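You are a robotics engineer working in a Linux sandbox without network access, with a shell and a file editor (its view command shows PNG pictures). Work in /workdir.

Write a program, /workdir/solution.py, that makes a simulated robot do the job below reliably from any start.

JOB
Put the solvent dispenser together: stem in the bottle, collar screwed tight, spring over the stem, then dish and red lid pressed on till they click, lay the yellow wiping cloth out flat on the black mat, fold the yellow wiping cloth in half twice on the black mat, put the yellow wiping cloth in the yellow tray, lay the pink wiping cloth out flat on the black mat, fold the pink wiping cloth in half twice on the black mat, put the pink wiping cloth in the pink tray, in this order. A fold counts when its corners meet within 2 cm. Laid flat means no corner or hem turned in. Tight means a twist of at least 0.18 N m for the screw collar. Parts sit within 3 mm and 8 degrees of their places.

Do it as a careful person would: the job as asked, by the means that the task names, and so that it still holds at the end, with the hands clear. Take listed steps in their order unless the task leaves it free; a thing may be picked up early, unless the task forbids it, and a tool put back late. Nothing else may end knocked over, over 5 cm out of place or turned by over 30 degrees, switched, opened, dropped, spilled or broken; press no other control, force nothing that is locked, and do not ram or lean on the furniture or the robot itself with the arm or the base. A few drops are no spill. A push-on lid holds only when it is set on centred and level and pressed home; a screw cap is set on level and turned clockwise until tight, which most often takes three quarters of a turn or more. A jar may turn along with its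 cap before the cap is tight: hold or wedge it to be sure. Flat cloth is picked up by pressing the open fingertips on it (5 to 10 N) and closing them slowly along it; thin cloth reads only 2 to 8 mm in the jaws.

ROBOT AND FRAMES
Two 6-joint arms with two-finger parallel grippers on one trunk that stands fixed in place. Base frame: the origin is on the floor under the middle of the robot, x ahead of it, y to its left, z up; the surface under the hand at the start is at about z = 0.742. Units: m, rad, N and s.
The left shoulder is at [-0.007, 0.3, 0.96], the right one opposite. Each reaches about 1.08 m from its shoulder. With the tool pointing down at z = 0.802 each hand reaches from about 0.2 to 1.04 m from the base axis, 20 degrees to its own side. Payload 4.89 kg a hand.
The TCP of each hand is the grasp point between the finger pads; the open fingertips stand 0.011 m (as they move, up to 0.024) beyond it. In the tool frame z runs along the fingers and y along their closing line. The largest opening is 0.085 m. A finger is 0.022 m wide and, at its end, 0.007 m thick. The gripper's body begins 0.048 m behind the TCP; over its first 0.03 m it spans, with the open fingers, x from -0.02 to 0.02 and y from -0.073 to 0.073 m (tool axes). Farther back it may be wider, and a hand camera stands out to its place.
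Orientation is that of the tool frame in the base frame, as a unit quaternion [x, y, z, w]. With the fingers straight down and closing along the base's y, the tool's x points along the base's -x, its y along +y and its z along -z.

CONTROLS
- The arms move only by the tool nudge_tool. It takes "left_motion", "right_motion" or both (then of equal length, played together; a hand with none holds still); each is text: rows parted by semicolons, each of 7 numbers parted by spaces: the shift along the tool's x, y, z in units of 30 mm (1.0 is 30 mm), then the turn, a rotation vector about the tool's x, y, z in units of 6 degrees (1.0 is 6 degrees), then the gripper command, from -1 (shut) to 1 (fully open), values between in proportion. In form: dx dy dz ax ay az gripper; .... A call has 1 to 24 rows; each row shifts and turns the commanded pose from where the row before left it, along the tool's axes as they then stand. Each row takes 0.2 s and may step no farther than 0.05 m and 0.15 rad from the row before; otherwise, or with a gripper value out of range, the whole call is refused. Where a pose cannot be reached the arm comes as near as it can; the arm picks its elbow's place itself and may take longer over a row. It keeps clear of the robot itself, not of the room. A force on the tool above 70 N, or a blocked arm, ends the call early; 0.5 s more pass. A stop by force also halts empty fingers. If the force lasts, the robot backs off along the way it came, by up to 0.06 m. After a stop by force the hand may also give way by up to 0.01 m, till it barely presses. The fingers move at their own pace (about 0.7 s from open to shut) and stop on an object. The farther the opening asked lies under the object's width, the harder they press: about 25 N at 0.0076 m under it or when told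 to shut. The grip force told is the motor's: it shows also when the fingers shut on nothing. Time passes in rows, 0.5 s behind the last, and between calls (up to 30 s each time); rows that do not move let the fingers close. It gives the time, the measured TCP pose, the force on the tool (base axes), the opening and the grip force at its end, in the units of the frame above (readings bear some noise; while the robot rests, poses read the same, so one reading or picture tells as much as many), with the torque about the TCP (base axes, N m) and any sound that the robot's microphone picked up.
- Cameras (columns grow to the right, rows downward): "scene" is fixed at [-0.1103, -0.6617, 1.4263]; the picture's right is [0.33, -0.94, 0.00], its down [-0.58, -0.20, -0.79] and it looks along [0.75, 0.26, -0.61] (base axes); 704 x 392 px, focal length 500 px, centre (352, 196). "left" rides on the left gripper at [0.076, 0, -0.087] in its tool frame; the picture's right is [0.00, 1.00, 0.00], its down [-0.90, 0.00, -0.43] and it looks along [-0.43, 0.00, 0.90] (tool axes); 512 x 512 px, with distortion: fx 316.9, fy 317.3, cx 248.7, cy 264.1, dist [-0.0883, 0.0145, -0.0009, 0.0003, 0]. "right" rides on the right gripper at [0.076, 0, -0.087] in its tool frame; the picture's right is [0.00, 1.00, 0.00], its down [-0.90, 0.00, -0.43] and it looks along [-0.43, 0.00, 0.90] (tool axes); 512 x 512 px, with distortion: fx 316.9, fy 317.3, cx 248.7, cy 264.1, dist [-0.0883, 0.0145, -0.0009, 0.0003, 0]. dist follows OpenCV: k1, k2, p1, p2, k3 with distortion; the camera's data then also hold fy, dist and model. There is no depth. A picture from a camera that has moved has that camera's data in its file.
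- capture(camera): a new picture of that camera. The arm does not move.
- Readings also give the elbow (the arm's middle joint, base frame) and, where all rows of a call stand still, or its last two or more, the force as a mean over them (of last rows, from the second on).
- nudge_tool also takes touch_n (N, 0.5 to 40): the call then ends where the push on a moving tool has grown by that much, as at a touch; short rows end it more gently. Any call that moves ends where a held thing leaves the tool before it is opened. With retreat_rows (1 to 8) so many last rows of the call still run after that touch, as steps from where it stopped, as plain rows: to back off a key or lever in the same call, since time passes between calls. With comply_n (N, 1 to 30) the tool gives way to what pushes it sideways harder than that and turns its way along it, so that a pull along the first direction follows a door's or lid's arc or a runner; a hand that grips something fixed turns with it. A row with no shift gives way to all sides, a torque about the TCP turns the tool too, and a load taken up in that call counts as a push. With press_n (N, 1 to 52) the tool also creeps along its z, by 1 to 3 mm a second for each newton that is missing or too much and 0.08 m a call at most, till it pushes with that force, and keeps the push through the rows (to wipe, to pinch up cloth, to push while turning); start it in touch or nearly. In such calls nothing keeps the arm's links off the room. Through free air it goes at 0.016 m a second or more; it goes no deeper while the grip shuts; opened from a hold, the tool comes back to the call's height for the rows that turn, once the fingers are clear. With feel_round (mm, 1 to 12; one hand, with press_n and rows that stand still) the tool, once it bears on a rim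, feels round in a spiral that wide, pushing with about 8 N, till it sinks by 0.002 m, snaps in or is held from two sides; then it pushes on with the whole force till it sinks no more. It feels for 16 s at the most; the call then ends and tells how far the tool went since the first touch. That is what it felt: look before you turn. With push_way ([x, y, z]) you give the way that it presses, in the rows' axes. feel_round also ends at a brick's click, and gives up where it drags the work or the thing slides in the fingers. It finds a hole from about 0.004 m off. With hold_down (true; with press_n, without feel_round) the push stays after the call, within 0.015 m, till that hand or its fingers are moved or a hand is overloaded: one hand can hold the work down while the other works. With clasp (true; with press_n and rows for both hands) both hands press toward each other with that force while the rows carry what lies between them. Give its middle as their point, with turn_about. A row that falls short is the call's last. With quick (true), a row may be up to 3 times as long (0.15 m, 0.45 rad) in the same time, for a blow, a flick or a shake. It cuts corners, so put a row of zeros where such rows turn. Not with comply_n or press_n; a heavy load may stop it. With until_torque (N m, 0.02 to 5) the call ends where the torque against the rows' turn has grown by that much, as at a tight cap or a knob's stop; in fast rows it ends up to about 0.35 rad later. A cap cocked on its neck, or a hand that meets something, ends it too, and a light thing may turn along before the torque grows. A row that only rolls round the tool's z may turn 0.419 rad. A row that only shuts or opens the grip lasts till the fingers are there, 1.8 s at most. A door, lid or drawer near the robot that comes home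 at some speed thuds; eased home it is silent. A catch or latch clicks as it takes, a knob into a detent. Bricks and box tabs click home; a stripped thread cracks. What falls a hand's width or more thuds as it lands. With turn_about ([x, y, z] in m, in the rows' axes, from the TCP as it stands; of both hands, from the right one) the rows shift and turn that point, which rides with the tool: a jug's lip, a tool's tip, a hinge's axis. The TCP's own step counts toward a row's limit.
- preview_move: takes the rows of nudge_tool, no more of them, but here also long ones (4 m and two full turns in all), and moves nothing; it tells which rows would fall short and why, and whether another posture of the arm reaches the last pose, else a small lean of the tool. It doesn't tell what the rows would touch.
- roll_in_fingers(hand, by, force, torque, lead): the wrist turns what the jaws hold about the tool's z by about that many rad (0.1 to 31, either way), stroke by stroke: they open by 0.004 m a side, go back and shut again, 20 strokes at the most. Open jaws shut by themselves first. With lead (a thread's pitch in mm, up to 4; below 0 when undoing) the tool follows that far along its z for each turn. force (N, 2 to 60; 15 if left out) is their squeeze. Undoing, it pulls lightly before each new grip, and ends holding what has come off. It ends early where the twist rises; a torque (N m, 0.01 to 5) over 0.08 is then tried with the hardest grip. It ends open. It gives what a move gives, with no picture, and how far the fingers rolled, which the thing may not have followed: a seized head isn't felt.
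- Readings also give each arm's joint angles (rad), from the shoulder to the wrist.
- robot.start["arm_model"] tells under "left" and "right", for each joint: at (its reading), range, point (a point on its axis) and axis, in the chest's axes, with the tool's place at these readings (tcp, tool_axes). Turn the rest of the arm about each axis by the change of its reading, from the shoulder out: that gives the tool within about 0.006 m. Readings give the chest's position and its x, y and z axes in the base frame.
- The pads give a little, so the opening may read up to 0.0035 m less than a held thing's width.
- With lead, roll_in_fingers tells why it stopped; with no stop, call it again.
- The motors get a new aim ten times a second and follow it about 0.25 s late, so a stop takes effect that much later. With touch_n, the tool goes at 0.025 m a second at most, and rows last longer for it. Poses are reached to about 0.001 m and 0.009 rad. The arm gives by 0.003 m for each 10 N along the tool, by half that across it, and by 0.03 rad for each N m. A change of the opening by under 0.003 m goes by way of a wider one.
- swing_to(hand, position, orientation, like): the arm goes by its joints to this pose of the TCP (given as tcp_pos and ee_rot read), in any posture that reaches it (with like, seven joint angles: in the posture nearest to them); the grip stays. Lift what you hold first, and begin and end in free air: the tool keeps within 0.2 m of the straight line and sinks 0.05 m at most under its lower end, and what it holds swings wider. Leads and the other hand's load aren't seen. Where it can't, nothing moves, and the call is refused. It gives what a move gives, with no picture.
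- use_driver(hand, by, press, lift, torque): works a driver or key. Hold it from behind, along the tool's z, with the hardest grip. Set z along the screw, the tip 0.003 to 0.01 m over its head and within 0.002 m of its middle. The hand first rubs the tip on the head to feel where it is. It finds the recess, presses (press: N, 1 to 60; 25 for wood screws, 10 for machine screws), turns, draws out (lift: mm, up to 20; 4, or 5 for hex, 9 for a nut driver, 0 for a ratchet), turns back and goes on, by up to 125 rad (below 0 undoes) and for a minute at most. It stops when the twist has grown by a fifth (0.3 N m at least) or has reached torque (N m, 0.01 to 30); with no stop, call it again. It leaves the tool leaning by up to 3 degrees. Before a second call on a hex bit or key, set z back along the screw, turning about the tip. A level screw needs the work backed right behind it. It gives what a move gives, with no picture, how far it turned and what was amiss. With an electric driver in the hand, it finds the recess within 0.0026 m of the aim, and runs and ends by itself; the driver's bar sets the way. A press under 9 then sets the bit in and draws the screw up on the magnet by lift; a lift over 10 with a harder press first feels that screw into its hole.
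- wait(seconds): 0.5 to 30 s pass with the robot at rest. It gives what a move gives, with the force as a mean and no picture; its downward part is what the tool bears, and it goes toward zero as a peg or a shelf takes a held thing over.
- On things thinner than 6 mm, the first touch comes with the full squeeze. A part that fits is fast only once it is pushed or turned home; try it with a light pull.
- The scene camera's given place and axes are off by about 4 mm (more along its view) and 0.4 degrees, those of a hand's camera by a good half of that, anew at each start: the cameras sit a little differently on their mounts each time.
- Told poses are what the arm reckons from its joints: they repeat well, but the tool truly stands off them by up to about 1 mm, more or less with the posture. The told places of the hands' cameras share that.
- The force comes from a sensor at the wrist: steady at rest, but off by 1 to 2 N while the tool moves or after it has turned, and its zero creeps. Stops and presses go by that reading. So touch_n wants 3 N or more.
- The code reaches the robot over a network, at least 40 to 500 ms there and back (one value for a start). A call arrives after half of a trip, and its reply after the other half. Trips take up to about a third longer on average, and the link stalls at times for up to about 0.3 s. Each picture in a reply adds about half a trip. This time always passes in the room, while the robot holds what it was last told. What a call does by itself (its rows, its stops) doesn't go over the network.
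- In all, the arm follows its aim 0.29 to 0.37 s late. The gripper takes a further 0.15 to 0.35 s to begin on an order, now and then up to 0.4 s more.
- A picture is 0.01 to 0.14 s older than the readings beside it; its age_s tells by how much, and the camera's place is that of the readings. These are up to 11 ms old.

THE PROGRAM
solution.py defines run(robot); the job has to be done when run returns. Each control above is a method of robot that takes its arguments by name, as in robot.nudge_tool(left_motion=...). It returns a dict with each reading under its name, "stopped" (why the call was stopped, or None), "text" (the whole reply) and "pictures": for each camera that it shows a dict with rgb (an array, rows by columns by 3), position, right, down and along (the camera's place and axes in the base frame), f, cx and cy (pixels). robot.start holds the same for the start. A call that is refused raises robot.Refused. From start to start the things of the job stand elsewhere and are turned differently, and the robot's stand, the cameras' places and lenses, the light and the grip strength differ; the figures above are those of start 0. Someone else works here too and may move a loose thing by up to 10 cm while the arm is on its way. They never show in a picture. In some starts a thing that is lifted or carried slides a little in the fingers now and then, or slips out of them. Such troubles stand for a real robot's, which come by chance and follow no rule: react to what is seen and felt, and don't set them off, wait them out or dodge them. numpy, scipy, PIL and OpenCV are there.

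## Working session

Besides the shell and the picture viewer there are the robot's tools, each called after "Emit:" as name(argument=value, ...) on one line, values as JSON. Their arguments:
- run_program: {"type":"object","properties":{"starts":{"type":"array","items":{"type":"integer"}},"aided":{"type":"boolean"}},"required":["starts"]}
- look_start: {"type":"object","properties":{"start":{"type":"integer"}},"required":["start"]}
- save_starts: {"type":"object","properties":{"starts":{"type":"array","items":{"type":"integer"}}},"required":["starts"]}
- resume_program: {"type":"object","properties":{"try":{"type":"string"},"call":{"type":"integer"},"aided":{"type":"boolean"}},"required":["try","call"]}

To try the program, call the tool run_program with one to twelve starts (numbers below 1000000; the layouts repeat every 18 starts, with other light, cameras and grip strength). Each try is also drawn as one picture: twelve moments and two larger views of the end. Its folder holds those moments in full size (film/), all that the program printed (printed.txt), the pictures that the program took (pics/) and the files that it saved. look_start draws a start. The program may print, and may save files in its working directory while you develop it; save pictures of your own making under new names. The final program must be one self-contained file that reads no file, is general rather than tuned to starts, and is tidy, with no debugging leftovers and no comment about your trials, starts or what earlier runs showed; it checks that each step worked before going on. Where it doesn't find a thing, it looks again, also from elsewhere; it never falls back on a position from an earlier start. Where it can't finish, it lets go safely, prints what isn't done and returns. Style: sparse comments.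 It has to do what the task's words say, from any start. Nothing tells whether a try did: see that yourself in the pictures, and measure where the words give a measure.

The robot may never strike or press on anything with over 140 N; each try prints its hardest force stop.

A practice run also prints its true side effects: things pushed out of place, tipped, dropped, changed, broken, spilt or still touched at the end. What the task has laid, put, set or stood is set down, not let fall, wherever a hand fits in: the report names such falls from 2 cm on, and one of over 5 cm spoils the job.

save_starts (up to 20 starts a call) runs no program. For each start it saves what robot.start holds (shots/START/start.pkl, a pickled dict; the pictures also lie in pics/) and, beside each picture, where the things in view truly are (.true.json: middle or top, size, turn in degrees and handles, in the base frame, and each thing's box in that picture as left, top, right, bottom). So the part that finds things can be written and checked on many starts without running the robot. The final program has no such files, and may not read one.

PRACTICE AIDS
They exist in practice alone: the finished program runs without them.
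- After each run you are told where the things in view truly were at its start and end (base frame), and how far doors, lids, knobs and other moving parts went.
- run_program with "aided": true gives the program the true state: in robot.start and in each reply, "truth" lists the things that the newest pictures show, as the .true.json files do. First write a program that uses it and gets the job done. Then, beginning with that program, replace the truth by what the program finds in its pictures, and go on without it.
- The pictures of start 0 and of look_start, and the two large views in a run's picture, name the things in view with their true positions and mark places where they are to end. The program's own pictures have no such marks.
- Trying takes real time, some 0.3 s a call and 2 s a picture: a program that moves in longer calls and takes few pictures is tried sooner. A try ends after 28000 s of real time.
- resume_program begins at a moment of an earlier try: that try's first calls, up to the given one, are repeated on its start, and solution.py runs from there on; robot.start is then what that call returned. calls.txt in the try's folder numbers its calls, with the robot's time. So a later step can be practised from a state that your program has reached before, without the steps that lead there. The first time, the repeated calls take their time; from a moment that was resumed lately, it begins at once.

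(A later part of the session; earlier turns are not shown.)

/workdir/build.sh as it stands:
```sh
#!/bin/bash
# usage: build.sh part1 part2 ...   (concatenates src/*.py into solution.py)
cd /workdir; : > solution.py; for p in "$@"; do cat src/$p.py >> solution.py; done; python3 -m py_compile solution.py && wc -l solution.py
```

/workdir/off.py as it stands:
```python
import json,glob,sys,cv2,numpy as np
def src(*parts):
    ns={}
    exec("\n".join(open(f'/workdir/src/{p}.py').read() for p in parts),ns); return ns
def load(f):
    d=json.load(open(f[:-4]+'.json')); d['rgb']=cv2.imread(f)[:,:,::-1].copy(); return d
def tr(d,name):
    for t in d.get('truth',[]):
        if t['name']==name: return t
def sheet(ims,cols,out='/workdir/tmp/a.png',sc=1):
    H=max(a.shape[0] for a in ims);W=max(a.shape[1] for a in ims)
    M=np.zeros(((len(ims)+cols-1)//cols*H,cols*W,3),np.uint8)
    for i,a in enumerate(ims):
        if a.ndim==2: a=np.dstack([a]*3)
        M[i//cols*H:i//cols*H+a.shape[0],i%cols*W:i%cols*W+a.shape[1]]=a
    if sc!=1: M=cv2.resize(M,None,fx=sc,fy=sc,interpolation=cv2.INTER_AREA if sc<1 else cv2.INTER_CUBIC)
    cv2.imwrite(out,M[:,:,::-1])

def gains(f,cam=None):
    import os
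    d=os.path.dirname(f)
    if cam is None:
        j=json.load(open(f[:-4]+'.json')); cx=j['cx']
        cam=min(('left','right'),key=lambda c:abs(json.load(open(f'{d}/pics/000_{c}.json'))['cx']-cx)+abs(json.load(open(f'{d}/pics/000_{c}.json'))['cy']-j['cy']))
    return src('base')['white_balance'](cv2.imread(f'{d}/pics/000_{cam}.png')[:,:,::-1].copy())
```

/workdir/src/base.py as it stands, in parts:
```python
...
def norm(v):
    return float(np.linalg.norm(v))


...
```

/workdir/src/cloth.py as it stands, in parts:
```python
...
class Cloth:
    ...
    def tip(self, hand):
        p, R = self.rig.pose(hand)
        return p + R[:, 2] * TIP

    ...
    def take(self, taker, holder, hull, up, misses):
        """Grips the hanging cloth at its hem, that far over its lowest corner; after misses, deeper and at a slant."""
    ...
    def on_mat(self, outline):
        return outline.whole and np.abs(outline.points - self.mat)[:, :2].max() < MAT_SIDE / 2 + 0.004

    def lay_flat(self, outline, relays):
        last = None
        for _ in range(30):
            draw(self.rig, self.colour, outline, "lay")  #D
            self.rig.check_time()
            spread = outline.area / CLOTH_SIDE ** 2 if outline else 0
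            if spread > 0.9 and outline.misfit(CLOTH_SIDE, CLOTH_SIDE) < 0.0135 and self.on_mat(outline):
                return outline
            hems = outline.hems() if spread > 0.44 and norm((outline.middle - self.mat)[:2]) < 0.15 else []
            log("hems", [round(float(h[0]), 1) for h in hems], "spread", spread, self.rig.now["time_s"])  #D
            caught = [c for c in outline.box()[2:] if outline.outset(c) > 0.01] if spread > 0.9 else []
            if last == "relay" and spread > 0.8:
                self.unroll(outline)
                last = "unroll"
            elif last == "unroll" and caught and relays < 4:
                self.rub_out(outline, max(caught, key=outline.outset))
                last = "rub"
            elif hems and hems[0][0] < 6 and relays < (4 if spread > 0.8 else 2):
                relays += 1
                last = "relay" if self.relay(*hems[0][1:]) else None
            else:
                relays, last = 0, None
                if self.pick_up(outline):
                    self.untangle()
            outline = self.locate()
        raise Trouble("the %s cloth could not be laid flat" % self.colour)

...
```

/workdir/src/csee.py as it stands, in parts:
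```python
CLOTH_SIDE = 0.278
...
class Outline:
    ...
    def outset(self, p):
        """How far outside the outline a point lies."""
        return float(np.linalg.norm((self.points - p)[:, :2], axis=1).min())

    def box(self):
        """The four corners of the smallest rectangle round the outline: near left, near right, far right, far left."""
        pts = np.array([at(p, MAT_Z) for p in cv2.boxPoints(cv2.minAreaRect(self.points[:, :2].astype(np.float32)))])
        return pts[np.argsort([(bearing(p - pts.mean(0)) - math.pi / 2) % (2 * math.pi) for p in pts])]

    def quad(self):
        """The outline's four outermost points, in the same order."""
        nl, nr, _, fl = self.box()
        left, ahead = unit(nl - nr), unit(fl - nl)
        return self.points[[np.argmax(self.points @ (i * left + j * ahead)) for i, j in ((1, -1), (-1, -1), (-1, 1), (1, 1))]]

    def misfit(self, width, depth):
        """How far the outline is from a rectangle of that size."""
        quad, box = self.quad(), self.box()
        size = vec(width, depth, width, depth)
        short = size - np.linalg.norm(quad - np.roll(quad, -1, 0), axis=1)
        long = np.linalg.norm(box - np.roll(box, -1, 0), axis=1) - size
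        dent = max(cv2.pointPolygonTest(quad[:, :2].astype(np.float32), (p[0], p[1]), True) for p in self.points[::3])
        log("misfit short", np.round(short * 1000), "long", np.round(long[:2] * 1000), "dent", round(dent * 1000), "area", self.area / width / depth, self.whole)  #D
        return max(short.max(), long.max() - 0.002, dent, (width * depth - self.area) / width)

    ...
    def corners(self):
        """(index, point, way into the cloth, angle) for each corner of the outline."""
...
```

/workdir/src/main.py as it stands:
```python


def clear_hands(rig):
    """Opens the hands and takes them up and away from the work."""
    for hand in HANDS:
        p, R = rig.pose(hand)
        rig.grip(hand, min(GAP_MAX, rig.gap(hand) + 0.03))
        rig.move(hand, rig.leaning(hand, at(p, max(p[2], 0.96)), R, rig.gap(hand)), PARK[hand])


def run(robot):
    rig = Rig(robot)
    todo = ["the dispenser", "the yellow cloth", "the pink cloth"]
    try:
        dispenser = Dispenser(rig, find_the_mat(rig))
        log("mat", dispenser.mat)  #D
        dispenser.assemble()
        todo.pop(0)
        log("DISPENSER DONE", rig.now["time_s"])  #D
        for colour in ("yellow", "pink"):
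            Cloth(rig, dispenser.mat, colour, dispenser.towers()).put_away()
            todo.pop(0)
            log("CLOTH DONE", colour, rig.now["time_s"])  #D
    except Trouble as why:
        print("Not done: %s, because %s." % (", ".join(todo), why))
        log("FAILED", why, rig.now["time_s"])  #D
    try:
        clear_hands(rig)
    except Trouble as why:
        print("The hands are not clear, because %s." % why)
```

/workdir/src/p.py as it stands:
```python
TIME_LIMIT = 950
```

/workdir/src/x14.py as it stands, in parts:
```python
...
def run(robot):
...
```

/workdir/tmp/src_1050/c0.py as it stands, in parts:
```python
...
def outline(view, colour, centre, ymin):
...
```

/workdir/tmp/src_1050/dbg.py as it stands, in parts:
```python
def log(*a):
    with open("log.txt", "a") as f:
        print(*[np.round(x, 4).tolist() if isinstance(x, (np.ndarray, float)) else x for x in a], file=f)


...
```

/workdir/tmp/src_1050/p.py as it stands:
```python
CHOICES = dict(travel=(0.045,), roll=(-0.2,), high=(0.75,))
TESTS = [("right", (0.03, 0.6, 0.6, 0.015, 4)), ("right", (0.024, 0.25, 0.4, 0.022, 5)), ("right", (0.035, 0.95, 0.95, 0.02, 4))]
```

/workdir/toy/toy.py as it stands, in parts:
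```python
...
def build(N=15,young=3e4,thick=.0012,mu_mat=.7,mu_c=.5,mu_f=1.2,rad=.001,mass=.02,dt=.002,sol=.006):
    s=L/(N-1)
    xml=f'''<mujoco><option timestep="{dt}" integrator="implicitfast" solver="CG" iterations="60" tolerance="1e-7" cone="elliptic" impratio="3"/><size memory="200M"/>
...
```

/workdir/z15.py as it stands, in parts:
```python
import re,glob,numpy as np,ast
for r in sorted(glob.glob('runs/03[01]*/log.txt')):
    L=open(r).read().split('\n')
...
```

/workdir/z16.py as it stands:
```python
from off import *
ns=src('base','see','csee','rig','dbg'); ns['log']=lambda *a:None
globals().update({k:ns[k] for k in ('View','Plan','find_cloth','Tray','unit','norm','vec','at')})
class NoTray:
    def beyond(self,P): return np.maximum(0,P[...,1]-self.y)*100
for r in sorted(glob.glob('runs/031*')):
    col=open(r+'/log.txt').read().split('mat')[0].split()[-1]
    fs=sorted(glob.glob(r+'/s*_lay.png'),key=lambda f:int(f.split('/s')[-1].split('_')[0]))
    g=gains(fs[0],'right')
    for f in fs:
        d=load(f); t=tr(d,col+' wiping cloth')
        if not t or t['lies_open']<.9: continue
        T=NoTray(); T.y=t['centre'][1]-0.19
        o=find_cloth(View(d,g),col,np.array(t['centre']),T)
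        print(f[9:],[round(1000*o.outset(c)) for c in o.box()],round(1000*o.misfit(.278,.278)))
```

View /workdir/tmp/a.png

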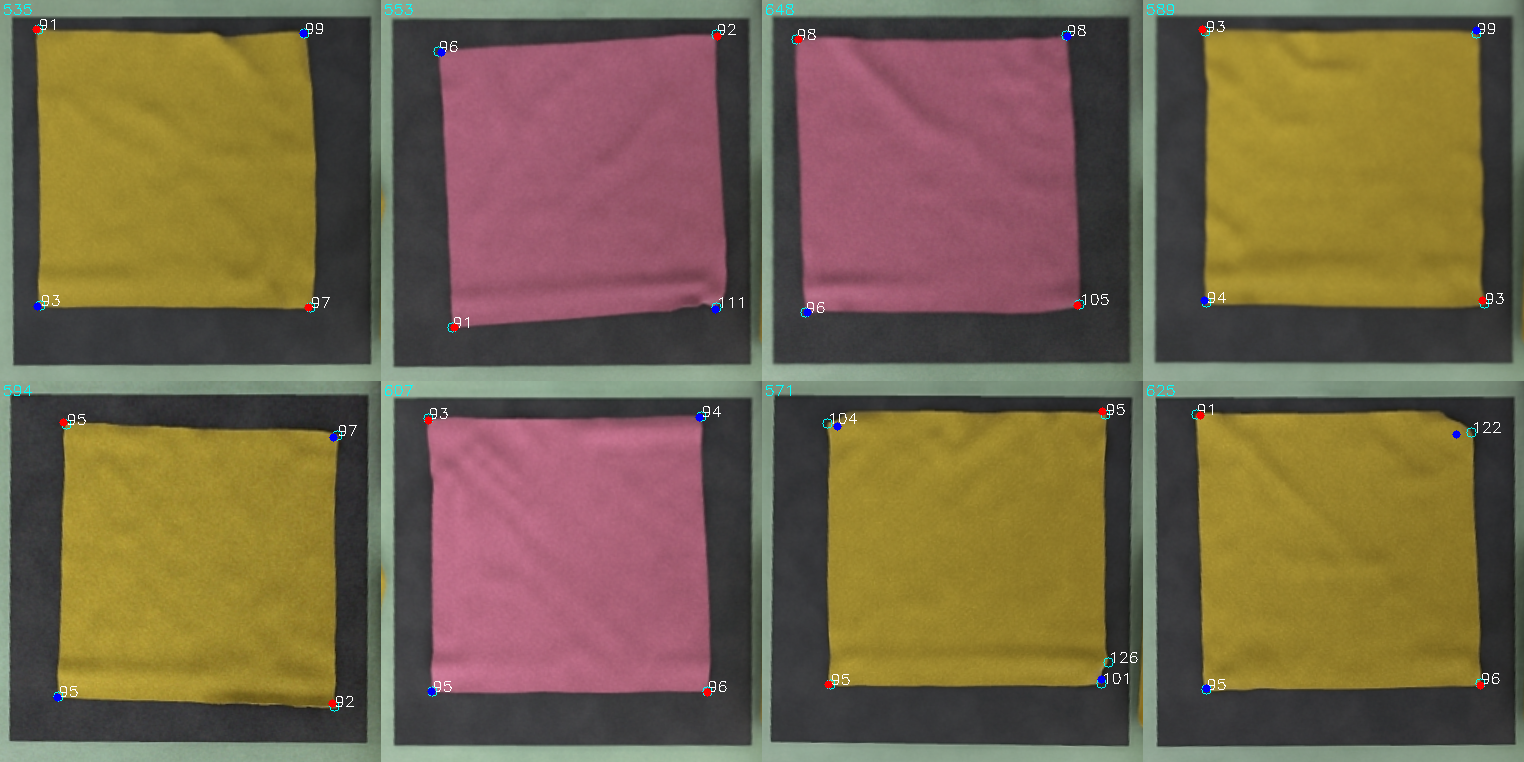

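```bash
cd /workdir; python3 - <<'E'
s=open('src/csee.py').read()
s=s.replace('''    def misfit(self, width, depth):''','''    def tips(self):
        """Where the hems, drawn on straight, meet at the four corners."""
        out = []
        for corner in self.quad():
            i = np.argmin(np.linalg.norm(self.points - corner, axis=1))
            runs = [np.take(self.points, i + k * np.arange(35, 100), 0, mode="wrap") for k in (-1, 1)]
            (p, a), (q, b) = [(run.mean(0), np.linalg.svd(run - run.mean(0), full_matrices=False)[2][0]) for run in runs]
            out.append(p + a * np.cross(q - p, b)[2] / (np.cross(a, b)[2] + 1e-9))
        return out

    def misfit(self, width, depth):''')
open('src/csee.py','w').write(s)
s=open('z16.py').read()
s=s.replace("runs/031*","runs/03[01]*")
s=s[:s.index("        print(f[9:]")]+'''        C=np.array(t['own_corners']); tp=o.tips()
        if o.misfit(.278,.278)>.03: continue
        print(f[9:],[round(1000*o.outset(c)) for c in o.box()],round(1000*o.misfit(.278,.278)),'nick',[round(1000*o.outset(c)) for c in tp],'true',[round(1000*np.linalg.norm((C-c)[:,:2],axis=1).min()) for c in tp],[round(1000*(C[np.linalg.norm((C-c)[:,:2],axis=1).argmin(),2]-.743)) for c in tp])
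'''
open('z16.py','w').write(s)
E
python3 z16.py
```

```text
start427/s24_lay.png [3, 16, 9, 4] 17 nick [3, 9, 3, 4] true [7, 13, 4, 3] [6, 0, 0, 0]
start427/s26_lay.png [4, 10, 8, 7] 14 nick [3, 5, 4, 7] true [5, 8, 5, 5] [7, 0, 0, 0]
start427/s28_lay.png [5, 16, 9, 4] 23 nick [0, 11, 5, 6] true [4, 11, 3, 4] [0, 0, 0, 0]
start427/s30_lay.png [4, 10, 6, 7] 8 nick [3, 5, 5, 4] true [6, 6, 4, 3] [6, 4, 0, 0]
start450/s09_lay.png [26, 6, 7, 7] 28 nick [6, 1, 2, 3] true [20, 3, 2, 4] [0, 3, 5, 0]
start450/s11_lay.png [11, 3, 12, 5] 9 nick [4, 2, 2, 3] true [7, 3, 2, 3] [1, 7, 5, 0]
start463/s09_lay.png [18, 16, 7, 3] 19 nick [2, 17, 2, 1] true [9, 33, 2, 2] [0, 0, 0, 2]
start463/s11_lay.png [7, 9, 5, 3] 8 nick [1, 9, 3, 1] true [5, 11, 1, 1] [0, 0, 0, 2]
start468/s41_lay.png [5, 7, 5, 4] 10 nick [2, 6, 4, 3] true [6, 7, 2, 5] [0, 1, 0, 2]
start481/s09_lay.png [8, 9, 5, 7] 16 nick [1, 5, 2, 3] true [3, 3, 2, 2] [0, 0, 1, 0]
start481/s11_lay.png [3, 6, 4, 5] 8 nick [2, 4, 2, 2] true [4, 3, 2, 3] [0, 0, 1, 0]
start481/s29_lay.png [6, 13, 11, 2] 21 nick [4, 5, 3, 2] true [6, 16, 1, 4] [0, 0, 0, 4]
start481/s31_lay.png [7, 6, 10, 3] 8 nick [3, 3, 4, 3] true [3, 2, 2, 3] [0, 3, 0, 4]
start486/s10_lay.png [4, 10, 11, 4] 19 nick [5, 4, 5, 2] true [8, 8, 3, 2] [10, 0, 1, 3]
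start486/s12_lay.png [5, 5, 10, 4] 12 nick [4, 3, 3, 2] true [7, 4, 2, 1] [10, 0, 1, 2]
start486/s16_lay.png [7, 4, 8, 4] 10 nick [5, 3, 4, 2] true [7, 4, 2, 1] [10, 0, 1, 2]
start486/s57_lay.png [20, 9, 14, 7] 29 nick [3, 10, 8, 6] true [2, 15, 9, 5] [0, 15, 0, 0]
start486/s59_lay.png [6, 9, 4, 7] 9 nick [4, 9, 2, 5] true [5, 16, 1, 3] [10, 16, 1, 0]
start499/s13_lay.png [14, 7, 14, 5] 13 nick [12, 7, 5, 7] true [12, 10, 4, 4] [0, 0, 0, 0]
start499/s15_lay.png [15, 9, 12, 6] 27 nick [13, 12, 6, 6] true [14, 14, 5, 2] [0, 0, 0, 0]
start499/s17_lay.png [8, 5, 11, 5] 9 nick [4, 5, 6, 7] true [5, 7, 5, 3] [0, 0, 0, 0]
start499/s57_lay.png [13, 17, 5, 4] 23 nick [4, 3, 1, 4] true [14, 7, 2, 1] [0, 3, 4, 0]
start499/s59_lay.png [9, 17, 3, 8] 17 nick [6, 8, 1, 6] true [6, 11, 1, 2] [0, 2, 4, 0]
start499/s71_lay.png [6, 12, 5, 8] 10 nick [3, 10, 5, 8] true [5, 14, 3, 6] [1, 1, 2, 6]
start517/s11_lay.png [3, 9, 3, 13] 10 nick [3, 4, 7, 4] true [2, 4, 6, 1] [7, 0, 1, 0]
start517/s37_lay.png [25, 8, 6, 4] 28 nick [1, 6, 3, 3] true [5, 8, 3, 3] [0, 1, 0, 7]
start517/s39_lay.png [6, 6, 13, 4] 13 nick [2, 5, 3, 4] true [3, 9, 3, 4] [5, 2, 0, 6]
start517/s43_lay.png [5, 7, 8, 4] 10 nick [4, 4, 2, 3] true [2, 6, 2, 4] [5, 2, 0, 6]
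start522/s25_lay.png [3, 7, 4, 9] 9 nick [0, 2, 4, 5] true [2, 4, 2, 3] [5, 3, 1, 0]
start522/s47_lay.png [17, 11, 6, 5] 26 nick [0, 10, 4, 3] true [13, 9, 2, 2] [0, 0, 0, 3]
start522/s49_lay.png [6, 6, 9, 4] 8 nick [0, 5, 4, 4] true [3, 4, 1, 1] [0, 0, 0, 4]
start540/s09_lay.png [7, 7, 12, 4] 16 nick [3, 4, 1, 5] true [6, 5, 5, 5] [0, 0, 0, 0]
start540/s11_lay.png [5, 4, 13, 4] 11 nick [4, 2, 2, 7] true [7, 5, 3, 7] [0, 0, 0, 0]
start540/s49_lay.png [5, 6, 11, 3] 10 nick [2, 4, 6, 2] true [7, 3, 4, 7] [1, 6, 0, 1]
start535/s09_lay.png [8, 12, 11, 4] 16 nick [2, 3, 4, 2] true [3, 9, 5, 2] [0, 1, 0, 0]
start535/s11_lay.png [6, 5, 13, 3] 11 nick [2, 4, 3, 2] true [1, 6, 5, 1] [0, 4, 0, 0]
start553/s09_lay.png [4, 18, 6, 7] 20 nick [3, 12, 2, 4] true [4, 28, 5, 6] [1, 0, 3, 0]
start553/s11_lay.png [3, 16, 4, 7] 10 nick [2, 9, 4, 4] true [3, 16, 7, 6] [2, 0, 2, 0]
start558/s23_lay.png [9, 5, 8, 3] 7 nick [2, 4, 6, 2] true [4, 6, 4, 1] [10, 0, 0, 2]
start571/s17_lay.png [10, 5, 6, 16] 22 nick [5, 4, 5, 11] true [8, 7, 6, 18] [0, 1, 0, 0]
start571/s19_lay.png [8, 24, 7, 13] 29 nick [4, 7, 4, 11] true [2, 10, 5, 18] [0, 0, 0, 0]
start571/s21_lay.png [5, 8, 6, 12] 17 nick [2, 8, 4, 8] true [2, 10, 5, 16] [0, 0, 0, 0]
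start571/s23_lay.png [6, 15, 7, 12] 23 nick [3, 8, 5, 10] true [2, 10, 5, 17] [0, 0, 0, 0]
start571/s25_lay.png [4, 7, 6, 12] 16 nick [2, 5, 4, 9] true [3, 8, 5, 17] [0, 3, 0, 0]
start571/s29_lay.png [5, 7, 4, 15] 17 nick [4, 5, 4, 10] true [3, 9, 6, 18] [0, 4, 0, 0]
start576/s17_lay.png [15, 16, 5, 7] 18 nick [6, 15, 4, 4] true [11, 17, 4, 5] [1, 0, 1, 8]
start576/s19_lay.png [5, 9, 3, 8] 9 nick [3, 7, 6, 4] true [6, 10, 7, 4] [2, 2, 2, 8]
start589/s25_lay.png [6, 4, 9, 4] 8 nick [3, 2, 4, 2] true [3, 7, 3, 3] [2, 3, 0, 0]
start594/s25_lay.png [5, 2, 9, 5] 7 nick [3, 2, 7, 2] true [1, 6, 11, 2] [2, 10, 11, 0]
start607/s21_lay.png [8, 10, 10, 5] 25 nick [8, 8, 2, 4] true [7, 11, 3, 6] [0, 0, 3, 2]
start607/s23_lay.png [6, 5, 9, 4] 5 nick [3, 4, 2, 3] true [3, 5, 3, 5] [0, 0, 0, 0]
start612/s11_lay.png [30, 3, 8, 6] 29 nick [14, 1, 2, 7] true [15, 1, 3, 7] [0, 0, 1, 0]
start612/s15_lay.png [19, 6, 7, 7] 20 nick [7, 3, 2, 5] true [17, 5, 2, 5] [0, 0, 0, 0]
start612/s17_lay.png [13, 17, 7, 7] 21 nick [5, 5, 3, 7] true [13, 7, 3, 6] [0, 0, 0, 0]
start612/s19_lay.png [5, 7, 6, 6] 5 nick [2, 4, 2, 6] true [7, 6, 3, 6] [2, 1, 0, 0]
start612/s24_lay.png [3, 8, 8, 7] 19 nick [3, 6, 3, 6] true [16, 9, 4, 6] [0, 0, 0, 0]
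start612/s26_lay.png [8, 7, 4, 7] 9 nick [2, 4, 3, 6] true [4, 6, 4, 6] [2, 1, 0, 0]
start625/s22_lay.png [12, 6, 24, 3] 25 nick [4, 7, 14, 2] true [5, 4, 24, 5] [3, 0, 0, 6]
start625/s24_lay.png [17, 5, 22, 3] 26 nick [7, 11, 17, 2] true [13, 11, 27, 6] [0, 0, 0, 7]
start625/s26_lay.png [6, 4, 23, 4] 21 nick [2, 3, 16, 1] true [4, 2, 28, 5] [2, 0, 0, 7]
start648/s09_lay.png [26, 10, 11, 6] 24 nick [2, 12, 3, 6] true [4, 15, 3, 7] [0, 0, 0, 0]
start648/s11_lay.png [11, 9, 12, 6] 9 nick [3, 10, 4, 8] true [5, 11, 3, 9] [0, 0, 0, 0]
```

```bash
cd /workdir; python3 - <<'E'
s=open('src/cloth.py').read()
s=s.replace('''            if spread > 0.9 and outline.misfit(CLOTH_SIDE, CLOTH_SIDE) < 0.0135 and self.on_mat(outline):
                return outline
''','''            nicked = [tip for tip in outline.tips() if outline.outset(tip) > 0.0083] if spread > 0.9 else []
            if spread > 0.9 and outline.misfit(CLOTH_SIDE, CLOTH_SIDE) < 0.0135 and not nicked and self.on_mat(outline):
                return outline
''')
s=s.replace('''            caught = [c for c in outline.box()[2:] if outline.outset(c) > 0.01] if spread > 0.9 else []
''','''            caught = [tip for tip in nicked if tip[0] > outline.middle[0]]
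            log("nicks", [round(1000 * outline.outset(tip)) for tip in outline.tips()] if spread > 0.9 else "")  #D
''')
open('src/cloth.py','w').write(s)
E
./build.sh base see csee rig dbg cdbg disp cloth main p
```

```text
1828 solution.py
```

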